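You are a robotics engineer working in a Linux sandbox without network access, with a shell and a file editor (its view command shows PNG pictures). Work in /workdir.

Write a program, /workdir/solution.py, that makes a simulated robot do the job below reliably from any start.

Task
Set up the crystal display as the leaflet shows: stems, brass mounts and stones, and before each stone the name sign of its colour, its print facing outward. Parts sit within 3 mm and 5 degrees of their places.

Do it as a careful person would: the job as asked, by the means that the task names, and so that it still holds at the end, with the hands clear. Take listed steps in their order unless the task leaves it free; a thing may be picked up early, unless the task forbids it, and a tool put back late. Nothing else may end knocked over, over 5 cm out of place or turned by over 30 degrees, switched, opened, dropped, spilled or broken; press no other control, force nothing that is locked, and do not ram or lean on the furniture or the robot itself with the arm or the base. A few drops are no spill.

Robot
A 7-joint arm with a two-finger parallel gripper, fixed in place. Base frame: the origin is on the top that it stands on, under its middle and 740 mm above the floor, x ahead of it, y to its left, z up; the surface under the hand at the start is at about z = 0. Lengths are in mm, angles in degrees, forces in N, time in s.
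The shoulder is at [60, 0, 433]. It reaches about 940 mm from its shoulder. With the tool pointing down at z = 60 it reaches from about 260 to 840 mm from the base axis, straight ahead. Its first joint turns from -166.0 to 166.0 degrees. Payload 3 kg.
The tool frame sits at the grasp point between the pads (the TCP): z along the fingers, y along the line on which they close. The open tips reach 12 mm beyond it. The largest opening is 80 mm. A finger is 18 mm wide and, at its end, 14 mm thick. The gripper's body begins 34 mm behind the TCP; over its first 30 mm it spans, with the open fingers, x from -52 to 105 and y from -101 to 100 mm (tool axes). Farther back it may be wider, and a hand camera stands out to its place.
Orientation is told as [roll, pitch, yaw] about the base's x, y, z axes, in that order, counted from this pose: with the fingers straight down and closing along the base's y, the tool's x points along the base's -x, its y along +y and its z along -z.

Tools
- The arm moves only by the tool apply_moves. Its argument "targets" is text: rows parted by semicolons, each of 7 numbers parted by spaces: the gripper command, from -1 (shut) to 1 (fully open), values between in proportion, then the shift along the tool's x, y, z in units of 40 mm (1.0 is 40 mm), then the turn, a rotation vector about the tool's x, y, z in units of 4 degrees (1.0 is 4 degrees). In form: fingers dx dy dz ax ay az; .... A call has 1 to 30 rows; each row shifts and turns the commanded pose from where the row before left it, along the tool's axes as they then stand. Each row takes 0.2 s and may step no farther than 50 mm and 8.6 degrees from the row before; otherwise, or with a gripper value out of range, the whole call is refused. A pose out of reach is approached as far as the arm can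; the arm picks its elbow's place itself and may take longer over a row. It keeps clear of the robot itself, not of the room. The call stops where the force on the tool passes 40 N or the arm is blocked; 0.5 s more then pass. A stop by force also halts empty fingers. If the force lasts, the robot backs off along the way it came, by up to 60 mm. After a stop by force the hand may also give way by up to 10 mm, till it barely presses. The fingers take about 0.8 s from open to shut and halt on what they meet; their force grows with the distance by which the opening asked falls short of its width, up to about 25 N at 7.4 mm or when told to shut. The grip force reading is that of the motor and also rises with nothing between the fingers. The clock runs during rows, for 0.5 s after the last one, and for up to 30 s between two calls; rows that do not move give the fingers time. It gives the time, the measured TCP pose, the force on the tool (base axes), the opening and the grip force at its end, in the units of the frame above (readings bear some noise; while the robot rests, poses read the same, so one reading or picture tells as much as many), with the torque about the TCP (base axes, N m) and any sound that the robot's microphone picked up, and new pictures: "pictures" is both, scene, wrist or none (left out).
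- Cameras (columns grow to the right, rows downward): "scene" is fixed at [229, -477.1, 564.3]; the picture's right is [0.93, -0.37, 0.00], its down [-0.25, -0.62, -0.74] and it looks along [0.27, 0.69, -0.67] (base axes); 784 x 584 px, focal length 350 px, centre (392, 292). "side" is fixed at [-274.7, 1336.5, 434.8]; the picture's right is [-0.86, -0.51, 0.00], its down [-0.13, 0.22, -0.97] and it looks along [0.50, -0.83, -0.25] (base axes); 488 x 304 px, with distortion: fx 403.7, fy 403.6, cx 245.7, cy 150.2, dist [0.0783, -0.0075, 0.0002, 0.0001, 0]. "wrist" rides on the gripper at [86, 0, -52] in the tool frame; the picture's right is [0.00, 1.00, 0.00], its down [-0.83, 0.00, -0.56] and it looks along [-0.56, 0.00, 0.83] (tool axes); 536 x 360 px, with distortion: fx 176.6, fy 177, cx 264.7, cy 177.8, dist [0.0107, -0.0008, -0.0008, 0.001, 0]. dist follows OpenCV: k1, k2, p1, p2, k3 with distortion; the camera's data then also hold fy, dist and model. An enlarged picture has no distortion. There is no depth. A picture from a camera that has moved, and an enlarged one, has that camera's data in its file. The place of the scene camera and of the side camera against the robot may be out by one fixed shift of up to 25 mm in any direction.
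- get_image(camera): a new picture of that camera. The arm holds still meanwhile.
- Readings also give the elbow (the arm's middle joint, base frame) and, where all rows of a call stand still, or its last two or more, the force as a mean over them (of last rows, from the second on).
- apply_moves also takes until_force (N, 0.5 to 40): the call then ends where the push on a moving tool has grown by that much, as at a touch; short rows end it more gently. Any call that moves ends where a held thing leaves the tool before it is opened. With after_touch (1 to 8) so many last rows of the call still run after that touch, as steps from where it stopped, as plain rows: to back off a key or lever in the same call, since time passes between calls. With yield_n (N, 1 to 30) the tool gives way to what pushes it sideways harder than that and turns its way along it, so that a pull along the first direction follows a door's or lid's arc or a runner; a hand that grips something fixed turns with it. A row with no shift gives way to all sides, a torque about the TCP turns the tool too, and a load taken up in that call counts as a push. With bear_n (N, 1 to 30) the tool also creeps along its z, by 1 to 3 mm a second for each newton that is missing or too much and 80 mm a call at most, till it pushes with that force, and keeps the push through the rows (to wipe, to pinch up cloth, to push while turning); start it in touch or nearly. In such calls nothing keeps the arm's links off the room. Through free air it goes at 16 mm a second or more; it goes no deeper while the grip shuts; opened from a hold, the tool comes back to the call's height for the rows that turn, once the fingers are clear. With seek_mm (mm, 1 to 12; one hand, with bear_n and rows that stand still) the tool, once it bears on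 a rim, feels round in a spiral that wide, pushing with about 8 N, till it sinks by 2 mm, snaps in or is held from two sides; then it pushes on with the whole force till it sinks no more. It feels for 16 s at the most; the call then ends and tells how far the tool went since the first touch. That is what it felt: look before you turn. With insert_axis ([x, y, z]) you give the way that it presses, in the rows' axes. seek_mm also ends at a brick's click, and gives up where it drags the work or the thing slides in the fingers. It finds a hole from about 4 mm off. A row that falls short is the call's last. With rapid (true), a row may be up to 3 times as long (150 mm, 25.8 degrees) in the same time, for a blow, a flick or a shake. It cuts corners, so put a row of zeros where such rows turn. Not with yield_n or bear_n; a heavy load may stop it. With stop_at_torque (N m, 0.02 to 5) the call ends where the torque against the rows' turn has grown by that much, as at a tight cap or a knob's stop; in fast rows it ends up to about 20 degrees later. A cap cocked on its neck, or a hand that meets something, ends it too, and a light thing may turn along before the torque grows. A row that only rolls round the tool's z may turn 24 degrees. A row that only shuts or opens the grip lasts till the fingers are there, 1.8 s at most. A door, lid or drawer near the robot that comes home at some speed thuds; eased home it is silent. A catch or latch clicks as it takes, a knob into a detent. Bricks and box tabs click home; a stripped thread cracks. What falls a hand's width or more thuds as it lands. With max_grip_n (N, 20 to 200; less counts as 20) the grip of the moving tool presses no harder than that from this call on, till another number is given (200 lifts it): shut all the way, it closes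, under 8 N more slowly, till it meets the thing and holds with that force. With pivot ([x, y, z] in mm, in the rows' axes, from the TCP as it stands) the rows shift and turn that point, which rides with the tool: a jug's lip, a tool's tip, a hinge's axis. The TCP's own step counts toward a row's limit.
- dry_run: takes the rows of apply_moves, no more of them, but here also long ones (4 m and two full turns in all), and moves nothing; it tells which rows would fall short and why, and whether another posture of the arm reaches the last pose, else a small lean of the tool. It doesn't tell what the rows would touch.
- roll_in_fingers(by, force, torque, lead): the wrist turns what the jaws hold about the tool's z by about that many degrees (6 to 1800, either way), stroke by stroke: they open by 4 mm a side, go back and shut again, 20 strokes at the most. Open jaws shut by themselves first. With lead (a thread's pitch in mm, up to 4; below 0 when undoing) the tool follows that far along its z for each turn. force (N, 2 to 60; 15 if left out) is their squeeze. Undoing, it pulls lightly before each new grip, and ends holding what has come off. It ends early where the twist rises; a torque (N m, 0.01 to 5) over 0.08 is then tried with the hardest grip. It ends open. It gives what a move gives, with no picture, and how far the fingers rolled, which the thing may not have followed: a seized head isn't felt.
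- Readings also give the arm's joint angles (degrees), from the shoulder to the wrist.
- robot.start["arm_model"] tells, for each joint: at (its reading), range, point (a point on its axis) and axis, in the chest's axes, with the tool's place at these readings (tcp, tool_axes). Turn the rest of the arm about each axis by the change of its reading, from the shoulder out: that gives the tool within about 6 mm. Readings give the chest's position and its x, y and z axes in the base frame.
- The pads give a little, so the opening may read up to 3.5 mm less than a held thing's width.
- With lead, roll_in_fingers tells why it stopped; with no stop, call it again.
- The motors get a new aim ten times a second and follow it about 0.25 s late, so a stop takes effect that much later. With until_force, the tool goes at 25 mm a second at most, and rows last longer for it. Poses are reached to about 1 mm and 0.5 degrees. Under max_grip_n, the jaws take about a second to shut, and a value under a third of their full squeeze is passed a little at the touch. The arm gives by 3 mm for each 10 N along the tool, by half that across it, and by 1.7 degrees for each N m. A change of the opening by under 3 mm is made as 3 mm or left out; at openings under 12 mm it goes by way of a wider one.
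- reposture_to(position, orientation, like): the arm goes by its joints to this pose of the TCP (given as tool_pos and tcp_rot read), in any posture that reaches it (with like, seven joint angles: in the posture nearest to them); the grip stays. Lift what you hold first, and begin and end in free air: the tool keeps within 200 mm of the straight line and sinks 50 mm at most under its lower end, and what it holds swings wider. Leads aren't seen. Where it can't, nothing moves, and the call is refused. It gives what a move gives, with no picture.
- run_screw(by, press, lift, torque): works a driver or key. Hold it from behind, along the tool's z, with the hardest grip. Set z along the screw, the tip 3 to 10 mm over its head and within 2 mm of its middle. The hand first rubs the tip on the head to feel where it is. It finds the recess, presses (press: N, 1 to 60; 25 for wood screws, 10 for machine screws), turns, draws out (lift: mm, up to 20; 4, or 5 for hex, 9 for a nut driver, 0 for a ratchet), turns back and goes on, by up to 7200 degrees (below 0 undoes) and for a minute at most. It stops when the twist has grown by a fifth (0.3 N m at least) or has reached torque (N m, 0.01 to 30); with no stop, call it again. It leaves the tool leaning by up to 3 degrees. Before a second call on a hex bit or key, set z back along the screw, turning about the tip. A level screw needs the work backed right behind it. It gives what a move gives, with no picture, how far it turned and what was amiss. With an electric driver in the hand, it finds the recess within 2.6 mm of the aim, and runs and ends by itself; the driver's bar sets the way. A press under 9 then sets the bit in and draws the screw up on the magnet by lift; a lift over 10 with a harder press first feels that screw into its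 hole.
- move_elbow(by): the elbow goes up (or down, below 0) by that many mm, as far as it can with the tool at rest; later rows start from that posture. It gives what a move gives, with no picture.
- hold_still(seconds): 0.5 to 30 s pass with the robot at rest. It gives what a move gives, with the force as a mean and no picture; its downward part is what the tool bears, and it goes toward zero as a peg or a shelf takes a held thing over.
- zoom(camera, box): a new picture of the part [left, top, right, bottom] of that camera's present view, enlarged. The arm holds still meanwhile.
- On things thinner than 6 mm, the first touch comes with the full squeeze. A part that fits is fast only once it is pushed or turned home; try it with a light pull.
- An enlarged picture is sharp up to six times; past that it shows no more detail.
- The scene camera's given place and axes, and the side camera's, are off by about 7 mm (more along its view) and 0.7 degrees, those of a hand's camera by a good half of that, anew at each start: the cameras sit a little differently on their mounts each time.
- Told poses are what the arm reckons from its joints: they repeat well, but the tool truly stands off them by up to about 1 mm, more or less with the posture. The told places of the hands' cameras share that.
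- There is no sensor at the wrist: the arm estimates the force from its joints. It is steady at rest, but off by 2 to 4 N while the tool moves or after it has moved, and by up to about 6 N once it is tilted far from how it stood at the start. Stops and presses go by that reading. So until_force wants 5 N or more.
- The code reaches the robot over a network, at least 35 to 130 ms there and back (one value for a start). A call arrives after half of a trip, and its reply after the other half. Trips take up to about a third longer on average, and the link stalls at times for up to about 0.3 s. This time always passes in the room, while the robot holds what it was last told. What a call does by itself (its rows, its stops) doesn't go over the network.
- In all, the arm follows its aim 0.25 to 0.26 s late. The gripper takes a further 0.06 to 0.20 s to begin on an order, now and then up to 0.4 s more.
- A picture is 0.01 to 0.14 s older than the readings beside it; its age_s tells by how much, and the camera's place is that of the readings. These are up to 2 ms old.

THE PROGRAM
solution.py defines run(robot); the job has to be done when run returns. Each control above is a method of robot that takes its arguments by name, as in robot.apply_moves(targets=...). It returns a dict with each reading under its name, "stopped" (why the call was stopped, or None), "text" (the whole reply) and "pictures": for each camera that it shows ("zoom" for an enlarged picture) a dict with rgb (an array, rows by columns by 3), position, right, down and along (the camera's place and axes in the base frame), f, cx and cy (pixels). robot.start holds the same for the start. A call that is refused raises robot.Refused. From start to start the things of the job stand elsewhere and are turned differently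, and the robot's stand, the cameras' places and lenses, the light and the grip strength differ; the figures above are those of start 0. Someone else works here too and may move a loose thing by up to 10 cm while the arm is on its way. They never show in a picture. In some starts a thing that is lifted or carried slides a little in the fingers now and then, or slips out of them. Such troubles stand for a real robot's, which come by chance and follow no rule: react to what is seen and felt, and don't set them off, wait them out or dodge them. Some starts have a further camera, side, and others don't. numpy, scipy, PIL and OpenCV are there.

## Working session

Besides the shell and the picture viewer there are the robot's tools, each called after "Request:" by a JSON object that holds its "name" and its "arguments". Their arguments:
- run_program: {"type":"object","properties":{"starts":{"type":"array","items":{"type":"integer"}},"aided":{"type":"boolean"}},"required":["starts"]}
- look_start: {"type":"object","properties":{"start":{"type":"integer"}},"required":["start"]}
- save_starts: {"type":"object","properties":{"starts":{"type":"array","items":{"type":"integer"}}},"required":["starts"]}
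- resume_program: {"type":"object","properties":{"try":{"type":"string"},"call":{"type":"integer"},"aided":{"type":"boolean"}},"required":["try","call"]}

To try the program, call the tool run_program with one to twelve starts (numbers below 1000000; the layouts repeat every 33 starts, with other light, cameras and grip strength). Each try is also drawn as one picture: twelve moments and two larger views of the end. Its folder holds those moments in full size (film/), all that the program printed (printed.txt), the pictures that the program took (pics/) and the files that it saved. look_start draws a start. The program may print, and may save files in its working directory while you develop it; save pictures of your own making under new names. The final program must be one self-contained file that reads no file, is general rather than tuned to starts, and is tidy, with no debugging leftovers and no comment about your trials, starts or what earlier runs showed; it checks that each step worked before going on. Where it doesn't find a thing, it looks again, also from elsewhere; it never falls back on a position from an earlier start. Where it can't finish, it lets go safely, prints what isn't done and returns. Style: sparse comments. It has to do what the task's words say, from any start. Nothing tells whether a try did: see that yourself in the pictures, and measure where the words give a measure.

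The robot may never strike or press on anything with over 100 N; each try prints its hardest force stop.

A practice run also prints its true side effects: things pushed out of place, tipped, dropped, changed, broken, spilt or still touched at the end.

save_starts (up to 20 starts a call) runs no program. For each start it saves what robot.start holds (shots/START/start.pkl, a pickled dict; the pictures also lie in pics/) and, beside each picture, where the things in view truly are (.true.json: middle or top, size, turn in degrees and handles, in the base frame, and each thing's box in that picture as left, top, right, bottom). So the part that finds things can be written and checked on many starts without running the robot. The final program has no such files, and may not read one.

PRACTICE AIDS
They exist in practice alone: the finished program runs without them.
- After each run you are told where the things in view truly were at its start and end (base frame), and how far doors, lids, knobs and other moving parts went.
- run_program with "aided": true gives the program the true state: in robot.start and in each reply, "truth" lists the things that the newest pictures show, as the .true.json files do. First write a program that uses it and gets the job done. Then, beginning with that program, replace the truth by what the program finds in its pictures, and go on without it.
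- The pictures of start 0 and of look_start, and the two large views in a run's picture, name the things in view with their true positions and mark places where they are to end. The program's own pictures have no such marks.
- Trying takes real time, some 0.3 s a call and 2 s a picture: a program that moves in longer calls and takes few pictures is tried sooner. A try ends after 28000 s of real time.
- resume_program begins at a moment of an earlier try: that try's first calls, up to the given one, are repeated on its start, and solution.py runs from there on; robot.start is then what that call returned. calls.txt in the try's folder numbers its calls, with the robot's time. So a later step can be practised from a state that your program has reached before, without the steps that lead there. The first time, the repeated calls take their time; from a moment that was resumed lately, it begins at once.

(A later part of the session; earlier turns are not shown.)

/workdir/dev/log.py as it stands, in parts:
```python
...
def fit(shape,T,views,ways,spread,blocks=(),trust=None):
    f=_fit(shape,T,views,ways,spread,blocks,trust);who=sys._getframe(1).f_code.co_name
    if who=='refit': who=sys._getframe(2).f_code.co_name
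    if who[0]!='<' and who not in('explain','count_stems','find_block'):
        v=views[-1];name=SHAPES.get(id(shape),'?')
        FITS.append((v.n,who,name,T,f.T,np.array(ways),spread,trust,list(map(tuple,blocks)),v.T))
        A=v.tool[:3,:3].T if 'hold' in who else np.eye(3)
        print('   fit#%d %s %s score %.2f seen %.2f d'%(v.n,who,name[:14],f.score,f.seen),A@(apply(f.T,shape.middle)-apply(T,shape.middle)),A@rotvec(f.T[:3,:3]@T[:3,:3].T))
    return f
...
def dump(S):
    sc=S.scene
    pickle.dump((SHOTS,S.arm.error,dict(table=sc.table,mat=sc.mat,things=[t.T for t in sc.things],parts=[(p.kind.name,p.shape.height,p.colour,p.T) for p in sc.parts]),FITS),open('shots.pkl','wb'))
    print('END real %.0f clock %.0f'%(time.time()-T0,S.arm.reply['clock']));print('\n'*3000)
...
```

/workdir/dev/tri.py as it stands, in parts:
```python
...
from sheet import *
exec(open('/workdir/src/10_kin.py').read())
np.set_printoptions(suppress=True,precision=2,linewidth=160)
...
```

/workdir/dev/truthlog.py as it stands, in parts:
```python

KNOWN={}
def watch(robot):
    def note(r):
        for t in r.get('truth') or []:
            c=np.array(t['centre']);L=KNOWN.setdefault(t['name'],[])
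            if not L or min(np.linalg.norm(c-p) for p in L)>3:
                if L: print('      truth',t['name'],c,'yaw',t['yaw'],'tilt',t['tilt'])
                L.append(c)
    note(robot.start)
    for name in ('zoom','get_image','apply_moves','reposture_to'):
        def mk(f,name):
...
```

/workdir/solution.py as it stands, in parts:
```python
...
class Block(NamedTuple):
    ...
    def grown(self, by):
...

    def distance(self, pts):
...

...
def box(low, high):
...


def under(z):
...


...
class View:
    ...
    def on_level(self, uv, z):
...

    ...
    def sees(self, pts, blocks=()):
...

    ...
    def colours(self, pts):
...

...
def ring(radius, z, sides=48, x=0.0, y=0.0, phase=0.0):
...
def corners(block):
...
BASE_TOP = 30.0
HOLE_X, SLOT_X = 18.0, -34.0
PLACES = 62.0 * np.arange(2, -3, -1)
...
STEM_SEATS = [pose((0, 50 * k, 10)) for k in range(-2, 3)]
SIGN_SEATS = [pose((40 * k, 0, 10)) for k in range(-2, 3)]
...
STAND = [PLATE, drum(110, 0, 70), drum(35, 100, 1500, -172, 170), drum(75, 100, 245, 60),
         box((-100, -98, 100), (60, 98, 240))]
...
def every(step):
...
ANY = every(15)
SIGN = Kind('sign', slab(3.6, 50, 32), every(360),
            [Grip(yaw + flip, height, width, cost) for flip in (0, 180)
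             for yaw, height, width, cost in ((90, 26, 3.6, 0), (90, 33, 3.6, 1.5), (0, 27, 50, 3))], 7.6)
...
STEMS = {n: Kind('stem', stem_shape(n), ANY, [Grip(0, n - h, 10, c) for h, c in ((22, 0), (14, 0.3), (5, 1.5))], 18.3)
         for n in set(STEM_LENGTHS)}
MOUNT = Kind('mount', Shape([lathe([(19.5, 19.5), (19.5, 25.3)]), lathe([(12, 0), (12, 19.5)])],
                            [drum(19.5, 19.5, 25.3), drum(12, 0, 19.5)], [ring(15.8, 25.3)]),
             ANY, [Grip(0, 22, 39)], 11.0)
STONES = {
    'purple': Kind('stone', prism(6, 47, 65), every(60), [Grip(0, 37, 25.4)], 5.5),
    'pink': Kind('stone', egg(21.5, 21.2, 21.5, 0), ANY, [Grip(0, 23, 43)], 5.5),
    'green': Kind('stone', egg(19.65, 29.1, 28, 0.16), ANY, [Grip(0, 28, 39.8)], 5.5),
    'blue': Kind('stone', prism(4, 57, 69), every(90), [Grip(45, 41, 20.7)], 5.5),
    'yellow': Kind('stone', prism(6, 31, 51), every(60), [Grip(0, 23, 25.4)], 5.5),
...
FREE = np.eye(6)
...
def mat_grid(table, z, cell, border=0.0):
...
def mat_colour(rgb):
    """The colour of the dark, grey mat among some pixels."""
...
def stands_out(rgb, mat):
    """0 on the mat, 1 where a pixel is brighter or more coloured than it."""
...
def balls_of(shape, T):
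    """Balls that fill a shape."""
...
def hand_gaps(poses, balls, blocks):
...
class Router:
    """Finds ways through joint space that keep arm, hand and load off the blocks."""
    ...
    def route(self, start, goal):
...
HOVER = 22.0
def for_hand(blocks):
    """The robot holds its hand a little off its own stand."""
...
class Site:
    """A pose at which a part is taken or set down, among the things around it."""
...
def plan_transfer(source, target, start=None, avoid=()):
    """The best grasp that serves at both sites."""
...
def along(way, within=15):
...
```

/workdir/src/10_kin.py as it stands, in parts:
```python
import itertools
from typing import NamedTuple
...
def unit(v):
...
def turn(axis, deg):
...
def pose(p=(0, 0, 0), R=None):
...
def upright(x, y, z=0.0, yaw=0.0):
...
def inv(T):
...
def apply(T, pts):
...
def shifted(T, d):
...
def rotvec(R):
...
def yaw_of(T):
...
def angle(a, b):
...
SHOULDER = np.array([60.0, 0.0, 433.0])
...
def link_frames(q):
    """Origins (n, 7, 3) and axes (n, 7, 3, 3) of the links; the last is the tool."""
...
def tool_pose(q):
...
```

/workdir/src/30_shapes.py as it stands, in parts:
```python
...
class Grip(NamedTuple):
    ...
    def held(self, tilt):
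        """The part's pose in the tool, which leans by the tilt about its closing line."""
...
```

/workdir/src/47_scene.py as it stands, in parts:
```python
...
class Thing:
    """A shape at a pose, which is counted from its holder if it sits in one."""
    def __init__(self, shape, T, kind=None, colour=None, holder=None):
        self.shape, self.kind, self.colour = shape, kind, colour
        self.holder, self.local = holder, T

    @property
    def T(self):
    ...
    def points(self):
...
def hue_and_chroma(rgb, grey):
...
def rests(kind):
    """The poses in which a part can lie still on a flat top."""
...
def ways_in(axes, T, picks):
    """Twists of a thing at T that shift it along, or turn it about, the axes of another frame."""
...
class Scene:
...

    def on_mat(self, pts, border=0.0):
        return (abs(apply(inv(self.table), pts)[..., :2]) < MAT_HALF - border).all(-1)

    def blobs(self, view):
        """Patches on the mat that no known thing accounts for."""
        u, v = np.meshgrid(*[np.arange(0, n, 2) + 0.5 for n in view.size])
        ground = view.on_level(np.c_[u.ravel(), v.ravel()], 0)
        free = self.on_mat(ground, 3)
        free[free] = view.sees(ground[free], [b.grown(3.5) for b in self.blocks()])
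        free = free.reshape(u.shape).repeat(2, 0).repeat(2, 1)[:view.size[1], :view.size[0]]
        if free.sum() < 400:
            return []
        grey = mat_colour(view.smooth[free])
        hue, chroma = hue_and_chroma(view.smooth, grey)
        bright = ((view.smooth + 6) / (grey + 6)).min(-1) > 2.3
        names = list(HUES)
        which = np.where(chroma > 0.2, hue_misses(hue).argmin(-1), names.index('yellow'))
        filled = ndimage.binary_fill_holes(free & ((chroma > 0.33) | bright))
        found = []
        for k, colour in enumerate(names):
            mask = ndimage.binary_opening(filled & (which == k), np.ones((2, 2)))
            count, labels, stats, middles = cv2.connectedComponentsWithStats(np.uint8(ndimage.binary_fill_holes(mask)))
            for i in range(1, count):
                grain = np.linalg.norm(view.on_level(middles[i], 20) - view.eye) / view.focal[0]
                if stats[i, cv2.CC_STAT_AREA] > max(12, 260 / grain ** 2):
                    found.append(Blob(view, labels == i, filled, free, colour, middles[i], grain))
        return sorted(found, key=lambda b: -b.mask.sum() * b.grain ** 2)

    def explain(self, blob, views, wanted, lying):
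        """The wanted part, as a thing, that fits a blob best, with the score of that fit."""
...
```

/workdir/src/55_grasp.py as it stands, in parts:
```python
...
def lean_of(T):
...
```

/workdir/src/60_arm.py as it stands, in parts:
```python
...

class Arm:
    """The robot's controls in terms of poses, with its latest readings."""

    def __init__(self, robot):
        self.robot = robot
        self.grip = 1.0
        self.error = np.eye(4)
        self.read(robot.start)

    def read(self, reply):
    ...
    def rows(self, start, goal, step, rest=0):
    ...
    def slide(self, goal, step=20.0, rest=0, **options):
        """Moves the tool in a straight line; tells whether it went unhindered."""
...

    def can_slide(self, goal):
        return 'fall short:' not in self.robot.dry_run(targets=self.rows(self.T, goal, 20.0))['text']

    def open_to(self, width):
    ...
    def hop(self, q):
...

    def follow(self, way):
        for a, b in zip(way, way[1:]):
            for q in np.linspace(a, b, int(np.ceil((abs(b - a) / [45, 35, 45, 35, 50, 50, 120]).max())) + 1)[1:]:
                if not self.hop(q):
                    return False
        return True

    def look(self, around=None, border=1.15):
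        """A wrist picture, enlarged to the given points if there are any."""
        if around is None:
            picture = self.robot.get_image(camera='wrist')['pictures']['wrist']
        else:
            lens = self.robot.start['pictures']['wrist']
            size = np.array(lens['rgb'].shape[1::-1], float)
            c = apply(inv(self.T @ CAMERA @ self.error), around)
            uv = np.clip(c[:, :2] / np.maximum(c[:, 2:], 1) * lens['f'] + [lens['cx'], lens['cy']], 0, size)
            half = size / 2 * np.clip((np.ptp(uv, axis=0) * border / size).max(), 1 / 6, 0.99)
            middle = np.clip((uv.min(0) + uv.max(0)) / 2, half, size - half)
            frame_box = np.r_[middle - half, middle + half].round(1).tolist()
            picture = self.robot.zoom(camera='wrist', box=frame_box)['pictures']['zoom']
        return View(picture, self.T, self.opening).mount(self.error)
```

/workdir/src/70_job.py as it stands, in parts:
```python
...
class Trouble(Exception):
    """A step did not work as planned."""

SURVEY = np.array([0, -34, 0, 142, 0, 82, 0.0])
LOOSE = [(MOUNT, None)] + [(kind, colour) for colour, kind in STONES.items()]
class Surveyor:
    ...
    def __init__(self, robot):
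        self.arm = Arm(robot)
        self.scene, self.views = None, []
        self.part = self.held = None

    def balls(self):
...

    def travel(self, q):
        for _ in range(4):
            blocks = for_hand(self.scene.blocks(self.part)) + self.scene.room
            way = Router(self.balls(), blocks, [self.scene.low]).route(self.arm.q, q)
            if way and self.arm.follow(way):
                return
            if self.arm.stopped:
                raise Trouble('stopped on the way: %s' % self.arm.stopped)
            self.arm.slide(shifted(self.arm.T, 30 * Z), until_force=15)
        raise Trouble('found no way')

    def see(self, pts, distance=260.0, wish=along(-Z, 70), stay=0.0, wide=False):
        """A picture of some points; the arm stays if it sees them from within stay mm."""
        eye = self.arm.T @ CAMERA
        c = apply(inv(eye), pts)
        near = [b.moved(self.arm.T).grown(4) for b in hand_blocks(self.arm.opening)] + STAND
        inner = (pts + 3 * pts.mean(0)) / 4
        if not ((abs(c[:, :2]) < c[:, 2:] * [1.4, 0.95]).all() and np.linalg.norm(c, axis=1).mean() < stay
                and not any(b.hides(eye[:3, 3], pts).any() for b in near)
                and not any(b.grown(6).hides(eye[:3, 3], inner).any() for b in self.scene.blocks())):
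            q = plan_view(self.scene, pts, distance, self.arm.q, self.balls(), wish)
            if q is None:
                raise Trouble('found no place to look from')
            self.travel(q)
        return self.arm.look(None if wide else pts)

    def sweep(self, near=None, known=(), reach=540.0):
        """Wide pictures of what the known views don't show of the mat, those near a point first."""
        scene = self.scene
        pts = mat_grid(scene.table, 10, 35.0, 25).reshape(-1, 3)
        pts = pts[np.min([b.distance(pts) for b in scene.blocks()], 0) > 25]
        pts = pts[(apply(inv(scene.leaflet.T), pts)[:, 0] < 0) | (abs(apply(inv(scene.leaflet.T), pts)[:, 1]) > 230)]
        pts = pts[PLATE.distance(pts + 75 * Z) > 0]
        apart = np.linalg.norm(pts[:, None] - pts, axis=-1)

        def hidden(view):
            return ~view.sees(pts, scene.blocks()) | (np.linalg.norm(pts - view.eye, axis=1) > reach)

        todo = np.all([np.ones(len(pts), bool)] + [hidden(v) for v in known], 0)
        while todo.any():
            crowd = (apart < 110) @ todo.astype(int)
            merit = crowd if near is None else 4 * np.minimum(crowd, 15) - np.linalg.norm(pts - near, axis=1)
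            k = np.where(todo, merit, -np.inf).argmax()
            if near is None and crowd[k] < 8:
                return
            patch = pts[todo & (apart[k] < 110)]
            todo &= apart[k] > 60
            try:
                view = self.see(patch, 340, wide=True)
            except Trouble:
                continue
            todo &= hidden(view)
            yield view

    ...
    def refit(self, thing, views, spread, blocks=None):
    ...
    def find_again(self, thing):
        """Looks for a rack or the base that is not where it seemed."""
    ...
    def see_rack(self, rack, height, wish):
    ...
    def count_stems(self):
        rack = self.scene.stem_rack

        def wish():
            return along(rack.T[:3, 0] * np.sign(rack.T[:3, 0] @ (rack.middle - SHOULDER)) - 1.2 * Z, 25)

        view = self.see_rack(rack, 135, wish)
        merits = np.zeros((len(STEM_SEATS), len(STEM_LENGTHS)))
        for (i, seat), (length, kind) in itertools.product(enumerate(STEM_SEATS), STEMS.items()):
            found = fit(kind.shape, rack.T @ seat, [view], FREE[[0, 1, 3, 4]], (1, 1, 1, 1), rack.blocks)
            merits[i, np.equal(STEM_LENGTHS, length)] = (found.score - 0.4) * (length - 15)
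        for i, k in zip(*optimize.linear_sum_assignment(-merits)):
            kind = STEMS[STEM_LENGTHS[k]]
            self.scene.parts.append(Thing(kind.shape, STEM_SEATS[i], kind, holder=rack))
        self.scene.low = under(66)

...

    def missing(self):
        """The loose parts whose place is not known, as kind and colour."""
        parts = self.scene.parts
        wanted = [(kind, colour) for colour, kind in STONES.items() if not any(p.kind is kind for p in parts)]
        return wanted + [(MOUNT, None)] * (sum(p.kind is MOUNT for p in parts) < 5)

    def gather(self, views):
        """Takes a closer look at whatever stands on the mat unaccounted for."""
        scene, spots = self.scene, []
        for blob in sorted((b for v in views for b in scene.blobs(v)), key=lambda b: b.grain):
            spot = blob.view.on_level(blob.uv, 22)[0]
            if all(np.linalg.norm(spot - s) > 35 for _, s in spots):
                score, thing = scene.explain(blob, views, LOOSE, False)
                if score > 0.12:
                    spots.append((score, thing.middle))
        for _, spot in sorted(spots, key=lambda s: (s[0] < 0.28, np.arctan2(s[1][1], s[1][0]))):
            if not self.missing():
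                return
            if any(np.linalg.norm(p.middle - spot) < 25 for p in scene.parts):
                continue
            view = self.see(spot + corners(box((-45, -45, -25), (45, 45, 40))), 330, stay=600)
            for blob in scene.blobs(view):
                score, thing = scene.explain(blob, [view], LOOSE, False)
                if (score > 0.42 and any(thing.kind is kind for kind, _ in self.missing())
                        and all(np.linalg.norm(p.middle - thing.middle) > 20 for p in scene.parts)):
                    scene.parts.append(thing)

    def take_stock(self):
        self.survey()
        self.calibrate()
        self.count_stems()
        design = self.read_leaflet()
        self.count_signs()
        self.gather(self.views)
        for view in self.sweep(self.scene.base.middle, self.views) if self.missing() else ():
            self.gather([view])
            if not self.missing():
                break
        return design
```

```bash
cd /workdir && cat > src/80_build.py <<'E'


# ---------------------------------------------------------------- carrying parts

def next_try(tried, spread):
    """The likeliest offset of a seat, given those at which the part did not go in."""
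    spots = np.stack(np.meshgrid(*[np.linspace(-3, 3, 25)] * 2), -1).reshape(-1, 2)
    belief = np.exp(-0.5 * ((spots / spread) ** 2).sum(1))
    for spot in tried:
        belief *= 1 - 0.97 * np.exp(-(np.linalg.norm(spots - spot, axis=1) / 0.8) ** 6)
    return spots[belief.argmax()]


class Handler(Surveyor):
    """Takes parts up and sets them down."""

    def source(self, part):
        depth = part.holder.shape.height - part.local[2, 3] if part.holder else 5
        return Site(self.scene, part, part.T, depth + 6, 7.0, avoid=part.failed)

    def target(self, part, holder, seat):
        T = holder.T @ seat if holder else seat
        depth = holder.shape.height - seat[2, 3] if holder else 0.0
        return Site(self.scene, part, T, depth + HOVER, 4.0, T[:3, 3] + depth * Z)

    def plan(self, part, holder, seat):
        return plan_transfer(self.source(part), self.target(part, holder, seat), self.arm.q)

    def locate(self, part, spread):
        view = self.arm.look(np.r_[part.points + spread, part.points - spread], 1.3)
        found = self.refit(part, [view], (spread, spread, spread))
        if found.score < FOUND:
            raise Missing(part)
        part.T = found.T

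    def grasp(self, part, plan):
        arm, visit, planned = self.arm, plan.take, part.T
        arm.open_to(plan.grip.width + 14)
        self.travel(visit.q_empty)
        if self.review(arm.look()):
            raise Trouble('things have been moved')
        for T, spread in ((visit.empty[0], 6), (visit.at, 3)):
            self.locate(part, spread)
            goal = part.T @ inv(planned) @ T
            if len(part.kind.turns) == len(ANY) and lean_of(planned) < 30:
                goal = shifted(T, part.middle - apply(planned, part.shape.middle))
            if not arm.slide(goal, until_force=10) and arm.miss(goal) > 2.5:
                part.failed.append(T[:3, :3])
                arm.slide(visit.empty[0])
                raise Trouble('the hand met something at the %s' % part)
        arm.settle(goal, 0.6, 2)
        arm.open_to(0)
        self.grip, held = plan.grip, inv(arm.T) @ part.T
        if not self.gripping():
            part.failed.append(visit.at[:3, :3])
            self.let_go(visit)
            raise Trouble('the fingers missed the %s' % part)
        return self.squared(held, plan.held)

    @staticmethod
    def squared(held, planned):
        """The pads centre a part between them and turn it to their faces."""
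        spin = rotvec(held[:3, :3] @ planned[:3, :3].T)
        if abs(spin).max() > 8:
            spin = np.zeros(3)
        return pose([held[0, 3], planned[1, 3], held[2, 3]], turn(Y, spin[1]) @ planned[:3, :3])

    def let_go(self, visit):
        arm = self.arm
        self.part = None
        arm.open_to(max(arm.opening, self.grip.width) + 8)
        offset = arm.T[:3, 3] - visit.at[:3, 3]
        for T in visit.empty:
            arm.slide(pose(T[:3, 3] + offset, arm.T[:3, :3]))

    def take(self, part, plan):
        arm, visit = self.arm, plan.take
        self.held = self.taken = self.grasp(part, plan)
        offset = arm.T[:3, 3] - visit.at[:3, 3]
        for T in visit.loaded:
            arm.slide(pose(T[:3, 3] + offset, arm.T[:3, :3]), step=10, until_force=25)
            if not self.gripping():
                raise Missing(part)
        part.holder, part.seat, part.failed = None, None, []
        self.part = part

    def check_hold(self, view):
        """Measures how the part lies in the fingers; tells whether it has slid."""
        shape, tool = self.part.shape, self.arm.T

        def refined(T):
            return fit(shape, T, [view], ways_in(tool, T, range(6)), (2, 1, 2, 1, 2, 2), (),
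                       (0.5, 0.4, 0.6, 0.4, 0.7, 1))

        best = kept = refined(tool @ self.taken)
        for sag in (0, 10, 20, 30)[:1 if kept.score > 0.6 else 4]:
            T = shifted(tool @ self.taken, -sag * Z)
            found = refined(fit(shape, T, [view], ways_in(tool, T, [0, 2, 4]), (6, 7, 22)).T)
            if found.score > max(best.score, kept.score + 0.12):
                best = found
        self.held, self.part.T = inv(tool) @ best.T, best.T
        if best is not kept:
            self.taken = self.held
        return best is not kept

    def check_seat(self, holder, view):
        """Measures where the holder stands, which may lean in its own seat."""
        root = holder.root
        found = fit(root.shape, root.T, [view], FREE[[0, 1, 2, 5]], (3, 3, 2, 1), self.scene.blocks(root))
        if found.score < FOUND and found.seen > 0.12:
            self.find_again(root)
            raise Trouble('the base or a rack has been moved')
        root.T = found.T
        if holder is not root:
            found = self.measure(holder, [view])
            if found.score < FOUND - 0.1 and found.seen > 0.3:
                raise Missing(holder)
            holder.T = found.T

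    def measure(self, part, views):
        """The fit of a seated part: upright in its place, or else leaning with what it stands on."""
        blocks = self.scene.blocks(part, *[p for p in self.scene.parts if p.holder is part and p is self.part])
        best = fit(part.shape, part.home, views, FREE[:3], (2, 2, 1), blocks, (0.6, 0.6, 0.2))
        if best.score < 0.62:
            foot = pose(part.home[:3, 3] * [1, 1, 0] + 20 * Z)
            T = fit(part.shape, part.home, views, ways_in(foot, part.home, [3, 4]), (5, 5), blocks).T
            found = fit(part.shape, T, views, FREE, (2, 2, 2, 4, 4, 4), blocks, (1, 1, 1, 2, 2, 2))
            if found.score > best.score + 0.12:
                best = found
        return best

    def line_up(self, holder, seat):
        """Brings the part to just over its seat."""
        arm, part = self.arm, self.part
        for _ in range(4):
            site = self.target(part, holder, seat)
            visit = site.visit(self.grip, self.held, arm.q)
            if not visit:
                raise Trouble('the %s sits too awkwardly in the fingers' % part)
            self.travel(visit.q_loaded)
            for last in (False, True):
                view = arm.look(np.r_[apply(arm.T @ self.held, part.shape.points), site.seat + ring(35, 0, 8),
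                                      [site.seat * [1, 1, 0] + BASE_TOP * Z]])
                if self.check_hold(view):
                    break
                if holder:
                    self.check_seat(holder, view)
                if last:
                    return visit
                goal = shifted(site.T @ upright(0, 0, 0, visit.turn) @ inv(self.held),
                               site.rise * Z + self.target(part, holder, seat).seat - site.seat)
                arm.slide(goal, step=10, until_force=8)
                self.check_grip()
        raise Trouble('the %s keeps sliding in the fingers' % part)

    def feel_in(self, mouth, tries):
        """Dabs the part down around where its seat should be, till it goes in."""
        arm, tried = self.arm, []
        across = unit(np.cross(Z, mouth[:3, 1]))
        axes = np.stack([across, np.cross(Z, across)])
        for _ in range(tries):
            aim = shifted(mouth, next_try(tried, (1.1, 0.7)) @ axes + 2 * Z)
            arm.slide(aim, step=6, until_force=8)
            arm.settle(aim)
            tried.append(axes @ (arm.T - mouth)[:3, 3])
            arm.slide(shifted(arm.T, (mouth[2, 3] - 3.5 - arm.T[2, 3]) * Z), step=0.8, until_force=6)
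            self.check_grip()
            if mouth[2, 3] - arm.T[2, 3] > 1.6:
                return True
            arm.slide(shifted(arm.T, 2.5 * Z), step=2.5)
        return False

    def put(self, holder, seat):
        arm, part = self.arm, self.part
        for tries in (6, 12, 20):
            visit = self.line_up(holder, seat)
            site = self.target(part, holder, seat)
            spin = upright(0, 0, 0, visit.turn) @ inv(self.held)
            home = (holder.home @ seat if holder else seat) @ spin
            mouth = shifted(home, site.seat - apply(home @ self.held, (0, 0, 0)))
            if not holder or self.feel_in(mouth, tries):
                break
            arm.slide(shifted(mouth, HOVER * Z))
        else:
            raise Trouble('the %s does not go in' % part)
        for force in (7, 15):
            floor = home[2, 3] + (2 if self.grip.drop else -3)
            arm.slide(shifted(arm.T, (floor - arm.T[2, 3]) * Z), step=1.5, until_force=force)
            off = (home - arm.T)[:3, 3]
            if holder and np.hypot(*off[:2]) > 1.5:
                arm.slide(shifted(arm.T, off * [1, 1, 0] * (1 - 0.8 / np.hypot(*off[:2])) + 0.5 * Z), step=1.5)
            if -off[2] < 2 + self.grip.drop:
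                break
        arm.slide(shifted(arm.T, 0.5 * Z))
        part.holder, part.seat, part.local = holder, seat if holder else None, seat
        self.let_go(visit)
        if not holder:
            self.locate(part, 8)
        elif not self.sits(part, arm.look(part.points, 1.6)):
            self.examine(part)

    def sits(self, part, view):
        found = self.measure(part, [view])
        off = (found.T - part.home)[:3, 3] + (found.T - part.home)[:3, :3] @ part.shape.middle
        if found.score > FOUND:
            part.T = found.T
        return found.score > FOUND and np.linalg.norm(off) < 2.3 and lean_of(found.T) < 3.5

    def examine(self, part):
        """Looks at a seated part from the front and raises if it is not as it should be."""
        for aside in (0.8, -0.8):
            root = part.root
            pts = np.r_[part.points, part.middle * [1, 1, 0] + ring(50, BASE_TOP, 8)]
            view = self.see(pts, 230, along(root.T[:3, :3] @ [1, aside, -1.2], 30))
            self.check_seat(root, view)
            if self.sits(part, view):
                return
        if self.measure(part, [view]).score < FOUND:
            raise Missing(part)
        raise Askew(part)

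    def drag(self, handle, shift):
        """Pulls the base or the sign rack along by a sign that stands in it."""
        arm, holder = self.arm, handle.holder
        plan = self.plan_drag(handle, shift)
        if not plan:
            raise Trouble('found no way to move the base or a rack')
        self.grasp(handle, plan)
        start = arm.T
        arm.slide(shifted(start, shift), step=4, until_force=35)
        arm.settle(shifted(start, shift), 0.5, 2)
        holder.T = shifted(holder.T, (arm.T - start)[:3, 3] * [1, 1, 0])
        self.let_go(plan.leave)
        self.see_rack(holder, 45, lambda: along(-Z, 50))

    def plan_drag(self, handle, shift):
        source = self.source(handle)
        with self.scene.supposing({handle.holder: shifted(handle.holder.T, shift)}):
            return plan_transfer(source, self.source(handle), self.arm.q)
E
cat > src/90_run.py <<'E'


# ---------------------------------------------------------------- the job

class Place:
    """A seat of the display, with the part that belongs into it."""

    def __init__(self, kind, colour, seat, below=None):
        self.kind, self.colour, self.seat, self.below = kind, colour, seat, below
        self.part = None


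def places_of(design):
    """Signs, stems, mounts and stones; within each step the order leaves the hand most room."""
    signs = [Place(SIGN, colour, pose((SLOT_X, y, BASE_TOP - SIGN.depth))) for (colour, _), y in zip(design, PLACES)]
    stems = [Place(STEMS[n], None, pose((HOLE_X, y, BASE_TOP - STEMS[n].depth))) for (_, n), y in zip(design, PLACES)]
    mounts = [Place(MOUNT, None, pose((0, 0, p.kind.shape.height - MOUNT.depth)), p) for p in stems]
    stones = [Place(STONES[c], c, pose((0, 0, MOUNT.shape.height - STONES[c].depth)), p)
              for (c, _), p in zip(design, mounts)]
    rising = np.argsort([n for _, n in design], kind='stable')
    return ([signs[k] for k in (2, 0, 4, 1, 3)] + [stems[k] for k in rising[::-1]]
            + [mounts[k] for k in rising] + [stones[k] for k in rising])


class Builder(Handler):
    """Builds the display, clearing the way and mending mishaps as it goes."""

    places = ()

    def holder(self, place):
        return place.below.part if place.below else self.scene.base

    def spare(self, kind, colour):
        used = [p.part for p in self.places]
        return [p for p in self.scene.parts if p.kind is kind and p.colour == colour and p not in used]

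    def parking(self, part):
        """Holders and seats where a part can be set down in between, the roomiest first."""
        scene = self.scene
        rack, seats = {'sign': (scene.sign_rack, SIGN_SEATS), 'stem': (scene.stem_rack, STEM_SEATS)}.get(
            part.kind.name, (None, None))
        if rack:
            taken = [p.local[:3, 3] for p in scene.parts if p.holder is rack]
            seats = [s for s in seats if all(np.linalg.norm(s[:3, 3] - t) > 15 for t in taken)]
            seats.sort(key=lambda s: abs(np.linalg.norm((rack.T @ s)[:2, 3]) - 480))
            return [(rack, s @ upright(0, 0, 0, t)) for s in seats for t in (0, 180)[:1 + (rack is scene.sign_rack)]]
        pts = mat_grid(scene.table, 0, 25.0, 70).reshape(-1, 3)
        blocks = scene.blocks(part) + [b.grown(25) for b in scene.base.blocks]
        room = np.min([b.distance(pts + z * Z) for b in blocks for z in (15, 85)], 0)
        merit = (np.minimum(room, 130) - 0.5 * np.maximum(abs(np.linalg.norm(pts - SHOULDER * X, axis=1) - 470), 90)
                 - 0.04 * np.linalg.norm(pts - part.middle, axis=1))
        spots = []
        for k in np.argsort(-merit)[:300]:
            if len(spots) < 2 and room[k] > 45 and all(np.linalg.norm(pts[k] - s) > 120 for s in spots):
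                spots.append(pts[k])
        poses = [(np.eye(4), (0, 25))] + [(R, every(45)) for R in rests(part.kind)
                                         if 30 < lean_of(R) < lean_of(part.T) - 30]
        return [(None, upright(*s, yaw) @ R) for R, yaws in poses for s in spots for yaw in yaws]

    def park(self, part, onward=None):
        """Sets a part down elsewhere; if it ends upright, then where the onward test holds."""
        for holder, seat in self.parking(part):
            plan = self.plan(part, holder, seat)
            with self.scene.supposing({part: (holder, seat)}):
                good = plan and (not onward or lean_of(seat) > 30 or onward())
            if good:
                self.take(part, plan)
                self.put(holder, seat)
                return True
        return False

    def dig_out(self, part, onward=None):
        """Parks a part, or else the nearest loose thing that may be in the way."""
        near = [p for p in self.scene.parts if p is not part and not p.holder
                and np.linalg.norm(p.middle - part.middle) < 140]
        near.sort(key=lambda p: np.linalg.norm(p.middle - part.middle))
        return self.park(part, onward) or any(self.park(p) for p in near)

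    def make_room(self):
        """Moves those loose parts beforehand that signs and stems would shut in."""
        scene = self.scene
        for part in [p for p in scene.parts if not p.holder and scene.base.blocks[0].distance(p.middle) < 110]:
            for _ in range(3):
                with scene.supposing(self.furnished()):
                    spots = self.parking(part)[:2]
                    free = any(plan and plan.cost < 7.5 for plan in (self.plan(part, *s) for s in spots))
                if free or part not in scene.parts or not self.attempt(self.dig_out, part):
                    break

    def furnished(self):
        """Signs and stems as they will stand in the base."""
        moves = {}
        for place in self.places:
            spare = [p for p in self.spare(place.kind, place.colour) if p not in moves]
            if spare and not place.below and not place.part:
                moves[spare[0]] = self.scene.base, place.seat
        return moves

    def shift_for(self, holder, works):
        """A sign to pull at and a small shift of its holder after which the test holds."""
        scene = self.scene
        handles = sorted((p for p in scene.parts if p.holder is holder and p.kind is SIGN),
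                         key=lambda p: np.linalg.norm(p.local[:2, 3]))
        others = [b for t in scene.things + scene.parts if t.root is not holder for b in t.blocks] + STAND[1:2]
        rim = balls_of(holder.shape, holder.T)
        away = unit((holder.middle - SHOULDER) * [1, 1, 0])
        for length, heading in itertools.product((30, 44), (0, 30, -30, 60, -60, 90, -90, 120, -120, 150, -150, 180)):
            shift = length * turn(Z, heading) @ away
            if hand_gaps([pose(shift * part) for part in (0.5, 1)], rim, others).min() > 5:
                with scene.supposing({holder: shifted(holder.T, shift)}):
                    good = works()
                handle = good and next((h for h in handles if self.plan_drag(h, shift)), None)
                if handle:
                    return handle, shift
        return None, None

    def reach_sign(self, part, place):
        """Makes way for a sign that can't go straight into its slot."""
        scene = self.scene

        def direct():
            return self.plan(part, scene.base, place.seat)

        if self.park(part, direct):
            return True
        for holder in (scene.sign_rack, scene.base):
            if not holder.origin:
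                handle, shift = self.shift_for(holder, direct)
                if handle:
                    holder.origin = [holder.T]
                    self.drag(handle, shift)
                    return True
        return self.dig_out(part, direct)

    def restore_base(self):
        base = self.scene.base
        for _ in range(3):
            shift = (base.origin[0] - base.T)[:3, 3] * [1, 1, 0]
            handles = sorted((p for p in self.scene.parts if p.holder is base and p.kind is SIGN),
                             key=lambda p: abs(p.local[1, 3]))
            handle = next((h for h in handles if np.linalg.norm(shift) > 1 and self.plan_drag(h, shift)), None)
            if handle:
                self.drag(handle, shift + 0.5 * unit(shift))

    def fill(self, place):
        """One move toward filling a place; tells whether any could be made."""
        holder = self.holder(place)
        if self.part:
            part = self.part
            if part.kind is not place.kind or part.colour != place.colour or part.trials > 2:
                return self.set_down()
        else:
            parts = self.spare(place.kind, place.colour)
            if not parts:
                return self.search(place.kind, place.colour)
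            parts.sort(key=lambda p: (p.holder is not holder, p.root is self.scene.base, lean_of(p.T) > 30,
                                      np.linalg.norm(p.middle - holder.middle)))
            part, plan = next(((p, plan) for p in parts for plan in [self.plan(p, holder, place.seat)] if plan),
                              (parts[0], None))
            if not plan and part.kind is SIGN:
                return self.reach_sign(part, place)
            if not plan:
                return any(self.dig_out(p, lambda: self.plan(p, holder, place.seat)) for p in parts)
            self.take(part, plan)
        part.trials += 1
        self.put(holder, place.seat)
        place.part = part
        return True

    def set_down(self):
        part = self.part
        part.T, part.trials = self.arm.T @ self.held, 0
        for holder, seat in self.parking(part):
            if self.target(part, holder, seat).visit(self.grip, self.held, self.arm.q):
                self.put(holder, seat)
                return True
        return self.lay_down()

    def attempt(self, action, *args):
        """Runs a step; after a mishap it corrects the scene and tells that another try is worth it."""
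        try:
            return action(*args)
        except Trouble as trouble:
            print('Trouble:', trouble)
            if isinstance(trouble, Mishap):
                part = trouble.part
                for place in self.places:
                    if place.part and place.part.rests_on(part):
                        place.part = None
                if isinstance(trouble, Missing):
                    self.forget(part)
            return True

    def complete(self, place, tries):
        for _ in range(tries):
            if place.part or not self.holder(place) or not self.attempt(self.fill, place):
                return

    def build(self):
        self.places = places_of(self.take_stock())
        signs = self.places[:len(PLACES)]
        self.make_room()
        signs.sort(key=self.urgency)
        for again in range(3):
            for place in signs:
                self.complete(place, 8)
            if self.scene.base.origin and not again:
                self.attempt(self.restore_base)
            for place in self.places[len(PLACES):]:
                self.complete(place, 8)
            self.inspect()
            if all(place.part for place in self.places):
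                return

    def urgency(self, place):
        """Signs go first if they are shut in or are best gripped by their ends; the middle one leads."""
        plans = [self.plan(p, self.scene.base, place.seat) for p in self.spare(SIGN, place.colour)]
        if not any(plans):
            return 1
        return 2 * (plans[0].grip.width < 20 and place.seat[1, 3] != 0)

    def inspect(self):
        """Checks every sign and the top of every column."""
        tops = [p.part for p in self.places if p.part and not any(q.below is p and q.part for q in self.places)]
        base = self.scene.base
        for y in (-90, 0, 90):
            near = [p for p in tops if abs((inv(base.T) @ p.T)[1, 3] - y) < 50]
            if near:
                view = self.see(np.concatenate([p.points for p in near] + [apply(base.T, ring(70, 0, 8, 0, y))]), 260,
                                along(base.T[:3, :3] @ [1, 0, -1.2], 30))
                self.check_seat(base, view)
                for part in near:
                    if not self.sits(part, view):
                        self.attempt(self.examine, part)

    def finish(self):
        if self.part:
            self.attempt(self.set_down)
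        self.arm.slide(shifted(self.arm.T, max(0, 320 - self.arm.T[2, 3]) * Z), until_force=10)
        for place in self.places:
            if not place.part:
                print('Not done:', Thing(place.kind.shape, place.seat, place.kind, place.colour))


def run(robot):
    builder = Builder(robot)
    try:
        builder.build()
    except Trouble as trouble:
        print('Not done:', trouble)
    builder.finish()
E
python - <<'E'
s=open('/workdir/src/47_scene.py').read()
s=s.replace("""        self.holder, self.local = holder, T

""","""        self.holder, self.local, self.seat = holder, T, T if holder else None
        self.failed, self.origin, self.trials = [], [], 0

    @property
    def root(self):
        return self.holder.root if self.holder else self

    @property
    def home(self):
        \"\"\"The pose if it and all under it sit true in their seats.\"\"\"
        return self.holder.home @ self.seat if self.holder else self.local

    def rests_on(self, other):
        return self is other or bool(self.holder and self.holder.rests_on(other))

""",1)
s=s.replace("""    def on_mat(self""","""    @contextlib.contextmanager
    def supposing(self, moves):
        \"\"\"Puts things, for a while, at other poses or into other holders and seats.\"\"\"
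        before = {thing: (thing.holder, thing.local) for thing in moves}
        for thing, where in moves.items():
            thing.holder, thing.local = where if isinstance(where, tuple) else (None, where)
        try:
            yield
        finally:
            for thing, where in before.items():
                thing.holder, thing.local = where

    def on_mat(self""",1)
open('/workdir/src/47_scene.py','w').write(s)
s=open('/workdir/src/10_kin.py').read()
s=s.replace("import itertools","import contextlib\nimport itertools",1)
open('/workdir/src/10_kin.py','w').write(s)

s=open('/workdir/src/60_arm.py').read()
s=s.replace("""    def can_slide(self, goal):
        return 'fall short:' not in self.robot.dry_run(targets=self.rows(self.T, goal, 20.0))['text']
""","""    def settle(self, goal, within=0.35, tries=5):
        \"\"\"Corrects the small sideways miss that a move leaves.\"\"\"
        for _ in range(tries):
            miss = (goal - self.T)[:3, 3]
            if np.hypot(*miss[:2]) < within:
                return
            self.slide(pose(self.T[:3, 3] + miss * [0.7, 0.7, 0.5], goal[:3, :3]))
""")
s=s.replace("""    def follow(self, way):
        for a, b in zip(way, way[1:]):
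            for q in np.linspace(a, b, int(np.ceil((abs(b - a) / [45, 35, 45, 35, 50, 50, 120]).max())) + 1)[1:]:
                if not self.hop(q):
                    return False
        return True

""","")
s=s.replace("""            half = size / 2 * np.clip((np.ptp(uv, axis=0) * border / size).max(), 1 / 6, 0.99)
""","""            least = max(1 / 6, FINEST * lens['f'] / np.linalg.norm(c, axis=1).min())
            half = size / 2 * min(max((np.ptp(uv, axis=0) * border / size).max(), least), 0.99)
""")
s=s.replace("""class Arm:""","""FINEST = 0.19


class Arm:""")
open('/workdir/src/60_arm.py','w').write(s)

s=open('/workdir/src/70_job.py').read()
s=s.replace('''SURVEY = ''','''class Mishap(Trouble):
    what = ''

    def __init__(self, part):
        super().__init__('the %s %s' % (part, self.what))
        self.part = part


class Missing(Mishap):
    what = 'is not where it was'


class Askew(Mishap):
    what = 'sits askew'


FOUND = 0.45
SURVEY = ''',1)
s=s.replace("""        self.part = self.held = None
""","""        self.part = self.grip = self.held = self.taken = None
        self.last_seen = {}
""")
a=s.index("    def travel(self, q):");b=s.index("    def see(self")
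s=s[:a]+'''    def gripping(self):
        return -min(3.8, self.grip.width / 2) < self.arm.opening - self.grip.width < 2.5

    def check_grip(self):
        if self.part and self.arm.opening < min(3.0, self.grip.width / 2):
            part, self.part = self.part, None
            part.T = self.arm.T @ self.held
            raise Missing(part)

    def follow(self, way):
        for a, b in zip(way, way[1:]):
            for q in np.linspace(a, b, int(np.ceil((abs(b - a) / [45, 35, 45, 35, 50, 50, 120]).max())) + 1)[1:]:
                there = self.arm.hop(q)
                self.check_grip()
                if not there or np.linalg.norm(link_frames([q, self.arm.q])[0][:, 3:5].T @ [1, -1], axis=0).max() > 45:
                    return False
        return True

    def travel(self, q):
        arm = self.arm
        for _ in range(4):
            blocks = for_hand(self.scene.blocks(self.part)) + self.scene.room
            way = Router(self.balls(), blocks, [self.scene.low]).route(arm.q, q)
            if way and self.follow(way):
                return
            if arm.stopped:
                raise Trouble('stopped on the way: %s' % arm.stopped)
            if not way:
                arm.slide(shifted(arm.T, 30 * Z), until_force=15)
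        if arm.miss(tool_pose(q)) > 6:
            raise Trouble('found no way')

'''+s[b:]
s=s.replace("self.scene.low = under(66)","self.scene.low = under(68)")
a=s.index("    def missing(self):");b=s.index("    def take_stock")
s=s[:a]+'''    def missing(self):
        """The loose parts whose place is not known, as kind and colour."""
        parts = self.scene.parts
        wanted = [(kind, colour) for colour, kind in STONES.items() if not any(p.kind is kind for p in parts)]
        return wanted + [(MOUNT, None)] * (sum(p.kind is MOUNT for p in parts) < len(PLACES))

    def forget(self, part):
        for thing in [p for p in self.scene.parts if p.rests_on(part)]:
            self.last_seen[thing.kind.name, thing.colour] = thing.middle
            self.scene.parts.remove(thing)

    def notice(self, view, wanted, lying=False):
        """Adds the wanted parts that a view shows unaccounted for; tells whether there were any."""
        scene, news = self.scene, False
        for blob in scene.blobs(view)[:6]:
            score, thing = scene.explain(blob, [view], wanted, lying)
            if score > 0.42 and all(np.linalg.norm(p.middle - thing.middle) > 15 for p in scene.parts):
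                twins = [p for p in scene.parts if p.kind is thing.kind and p.colour and p.colour == thing.colour]
                if not any(p.holder or p is self.part for p in twins):
                    scene.parts = [p for p in scene.parts if p not in twins] + [thing]
                    news = True
        return news

    def review(self, view):
        """Compares the loose parts nearby with a wide view; tells whether any have come or gone."""
        scene, news = self.scene, False
        for part in [p for p in scene.parts if not p.holder and np.linalg.norm(p.middle - view.eye) < 330]:
            pts = (part.points[::3] + part.middle) / 2
            if view.sees(pts, [b.grown(3) for b in scene.blocks(part)]).all():
                if (stands_out(view.colours(pts), scene.mat_in(view)) > 0.5).mean() < 0.25:
                    self.forget(part)
                    news = True
        return self.notice(view, LOOSE) or news

    def gather(self, views, wanted, lying=False):
        """Takes a closer look at whatever stands on the mat unaccounted for."""
        scene, spots = self.scene, []
        for blob in sorted((b for v in views for b in scene.blobs(v)), key=lambda b: b.grain):
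            spot = blob.view.on_level(blob.uv, 22)[0]
            if all(np.linalg.norm(spot - s) > 35 for _, s in spots):
                score, thing = scene.explain(blob, views, wanted() if lying else LOOSE, lying)
                if score > 0.12:
                    spots.append((score, thing.middle))
        for _, spot in sorted(spots, key=lambda s: (s[0] < 0.28, np.arctan2(s[1][1], s[1][0]))):
            if wanted() and all(np.linalg.norm(p.middle - spot) > 25 for p in scene.parts):
                view = self.see(spot + corners(box((-45, -45, -25), (45, 45, 40))), 330, stay=600)
                self.notice(view, wanted() if lying else LOOSE, lying)

    def search(self, kind, colour):
        """Looks for a part, from where it was last seen outward; tells whether it turned up."""
        def count():
            return sum(p.kind is kind and p.colour == colour for p in self.scene.parts)

        before = count()
        for view in self.sweep(self.last_seen.get((kind.name, colour), self.scene.base.middle) * [1, 1, 0]):
            self.gather([view], lambda: [(kind, colour)] * (count() == before), True)
            if count() > before:
                return True
        return False

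'''+s[b:]
s=s.replace("""        self.gather(self.views)
        for view in self.sweep(self.scene.base.middle, self.views) if self.missing() else ():
            self.gather([view])
""","""        self.gather(self.views, self.missing)
        for view in self.sweep(self.scene.base.middle, self.views) if self.missing() else ():
            self.gather([view], self.missing)
""")
open('/workdir/src/70_job.py','w').write(s)
s=open('/workdir/src/47_scene.py').read()
a=s.index("    def blobs(self, view):");b=s.index("        hue, chroma = hue_and_chroma(view.smooth, grey)")
s=s[:a]+'''    def bare(self, view):
        """The pixels that should show nothing but the mat."""
        u, v = np.meshgrid(*[np.arange(0, n, 2) + 0.5 for n in view.size])
        ground = view.on_level(np.c_[u.ravel(), v.ravel()], 0)
        free = self.on_mat(ground, 3)
        free[free] = view.sees(ground[free], [b.grown(3.5) for b in self.blocks()])
        return free.reshape(u.shape).repeat(2, 0).repeat(2, 1)[:view.size[1], :view.size[0]]

    def mat_in(self, view):
        pts = mat_grid(self.table, 0, 12.0, 10).reshape(-1, 3)
        pts = pts[view.sees(pts, self.blocks())]
        return mat_colour(view.colours(pts)) if len(pts) > 30 else self.mat

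    def blobs(self, view):
        """Patches on the mat that no known thing accounts for."""
        free = self.bare(view)
        if free.sum() < 400:
            return []
        grey = mat_colour(view.smooth[free])
'''+s[b:]
open('/workdir/src/47_scene.py','w').write(s)
E
cat > dev/log2.py <<'E'

def _wrap(cls,name,before=None,after=None):
    f=getattr(cls,name)
    def g(self,*a,**k):
        if before: before(self,*a)
        r=f(self,*a,**k)
        if after: after(self,r,*a)
        return r
    setattr(cls,name,g)
clock=lambda s:'t=%.0f'%s.arm.reply['clock']
_wrap(Handler,'grasp',lambda s,p,plan:print('TAKE',p,p.T[:3,3].round(),'cost %.1f'%plan.cost,tuple(plan.grip),'tilt %d'%angle(plan.take.at[:3,2],-Z),clock(s)))
_wrap(Handler,'put',lambda s,h,seat:print('PUT',s.part,((h.T@seat) if h else seat)[:3,3].round(1),'on',(h if h.kind else 'block') if h else 'mat',clock(s)))
_wrap(Handler,'feel_in',None,lambda s,r,mouth,n:print('FEEL',s.part,r,(s.arm.T-mouth)[:3,3],'toolx',mouth[:2,0].round(1),'pecks',PECKS[0]))
_wrap(Handler,'check_hold',None,lambda s,r,v:r and print('SLID',s.part,s.held[:3,3]))
_wrap(Handler,'sits',None,lambda s,r,p,v:print('SITS' if r else 'NOTSITS',p,(p.T-p.home)[:3,3]+(p.T-p.home)[:3,:3]@p.shape.middle,'lean %.1f'%lean_of(p.T)))
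_wrap(Handler,'drag',lambda s,h,d:print('DRAG',h,d,h.holder.T[:3,3],yaw_of(h.holder.T)),lambda s,r,h,d:print('DRAGGED',h.holder.T[:3,3],yaw_of(h.holder.T)))
_wrap(Surveyor,'review',None,lambda s,r,v:r and print('REVIEW news #%d'%v.n))
_wrap(Surveyor,'forget',lambda s,p:print('FORGET',p,p.T[:3,3].round(),clock(s)))
_wrap(Surveyor,'take_stock',None,lambda s,r:print('STOCK',r,'base',s.scene.base.T[:3,3],yaw_of(s.scene.base.T),[(str(p),p.T[:2,3].round().tolist()) for p in s.scene.parts if not p.holder],clock(s)))
PECKS=[0];_nt=next_try
def next_try(tried,spread):
    PECKS[0]=len(tried)+1;return _nt(tried,spread)
def run(robot):
    watch(robot);B=Builder(robot)
    try:
        try: B.build()
        except Trouble as t: print('Not done:',t)
        B.finish();print('BASE',B.scene.base.T[:3,3],yaw_of(B.scene.base.T))
    except Exception: print(traceback.format_exc())
    dump(B)
E
sed -i "s/if who=='refit': who=sys._getframe(2).f_code.co_name/if who in('refit','refined'): who=sys._getframe(2).f_code.co_name/" dev/log.py
cat > mk.sh <<'E'
#!/bin/sh
cd /workdir; cat src/*.py dev/log.py dev/truthlog.py dev/log2.py $1 > solution.py; python -m pyflakes solution.py 2>/dev/null | grep -v -E 'redefinition|multiple imports'; python -c "import ast;ast.parse(open('solution.py').read())"
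E
chmod +x mk.sh; ./mk.sh; python -c "import pyflakes" 
```

```text
Traceback (most recent call last):
  File "<string>", line 1, in <module>
    import pyflakes
ModuleNotFoundError: No module named 'pyflakes'
```

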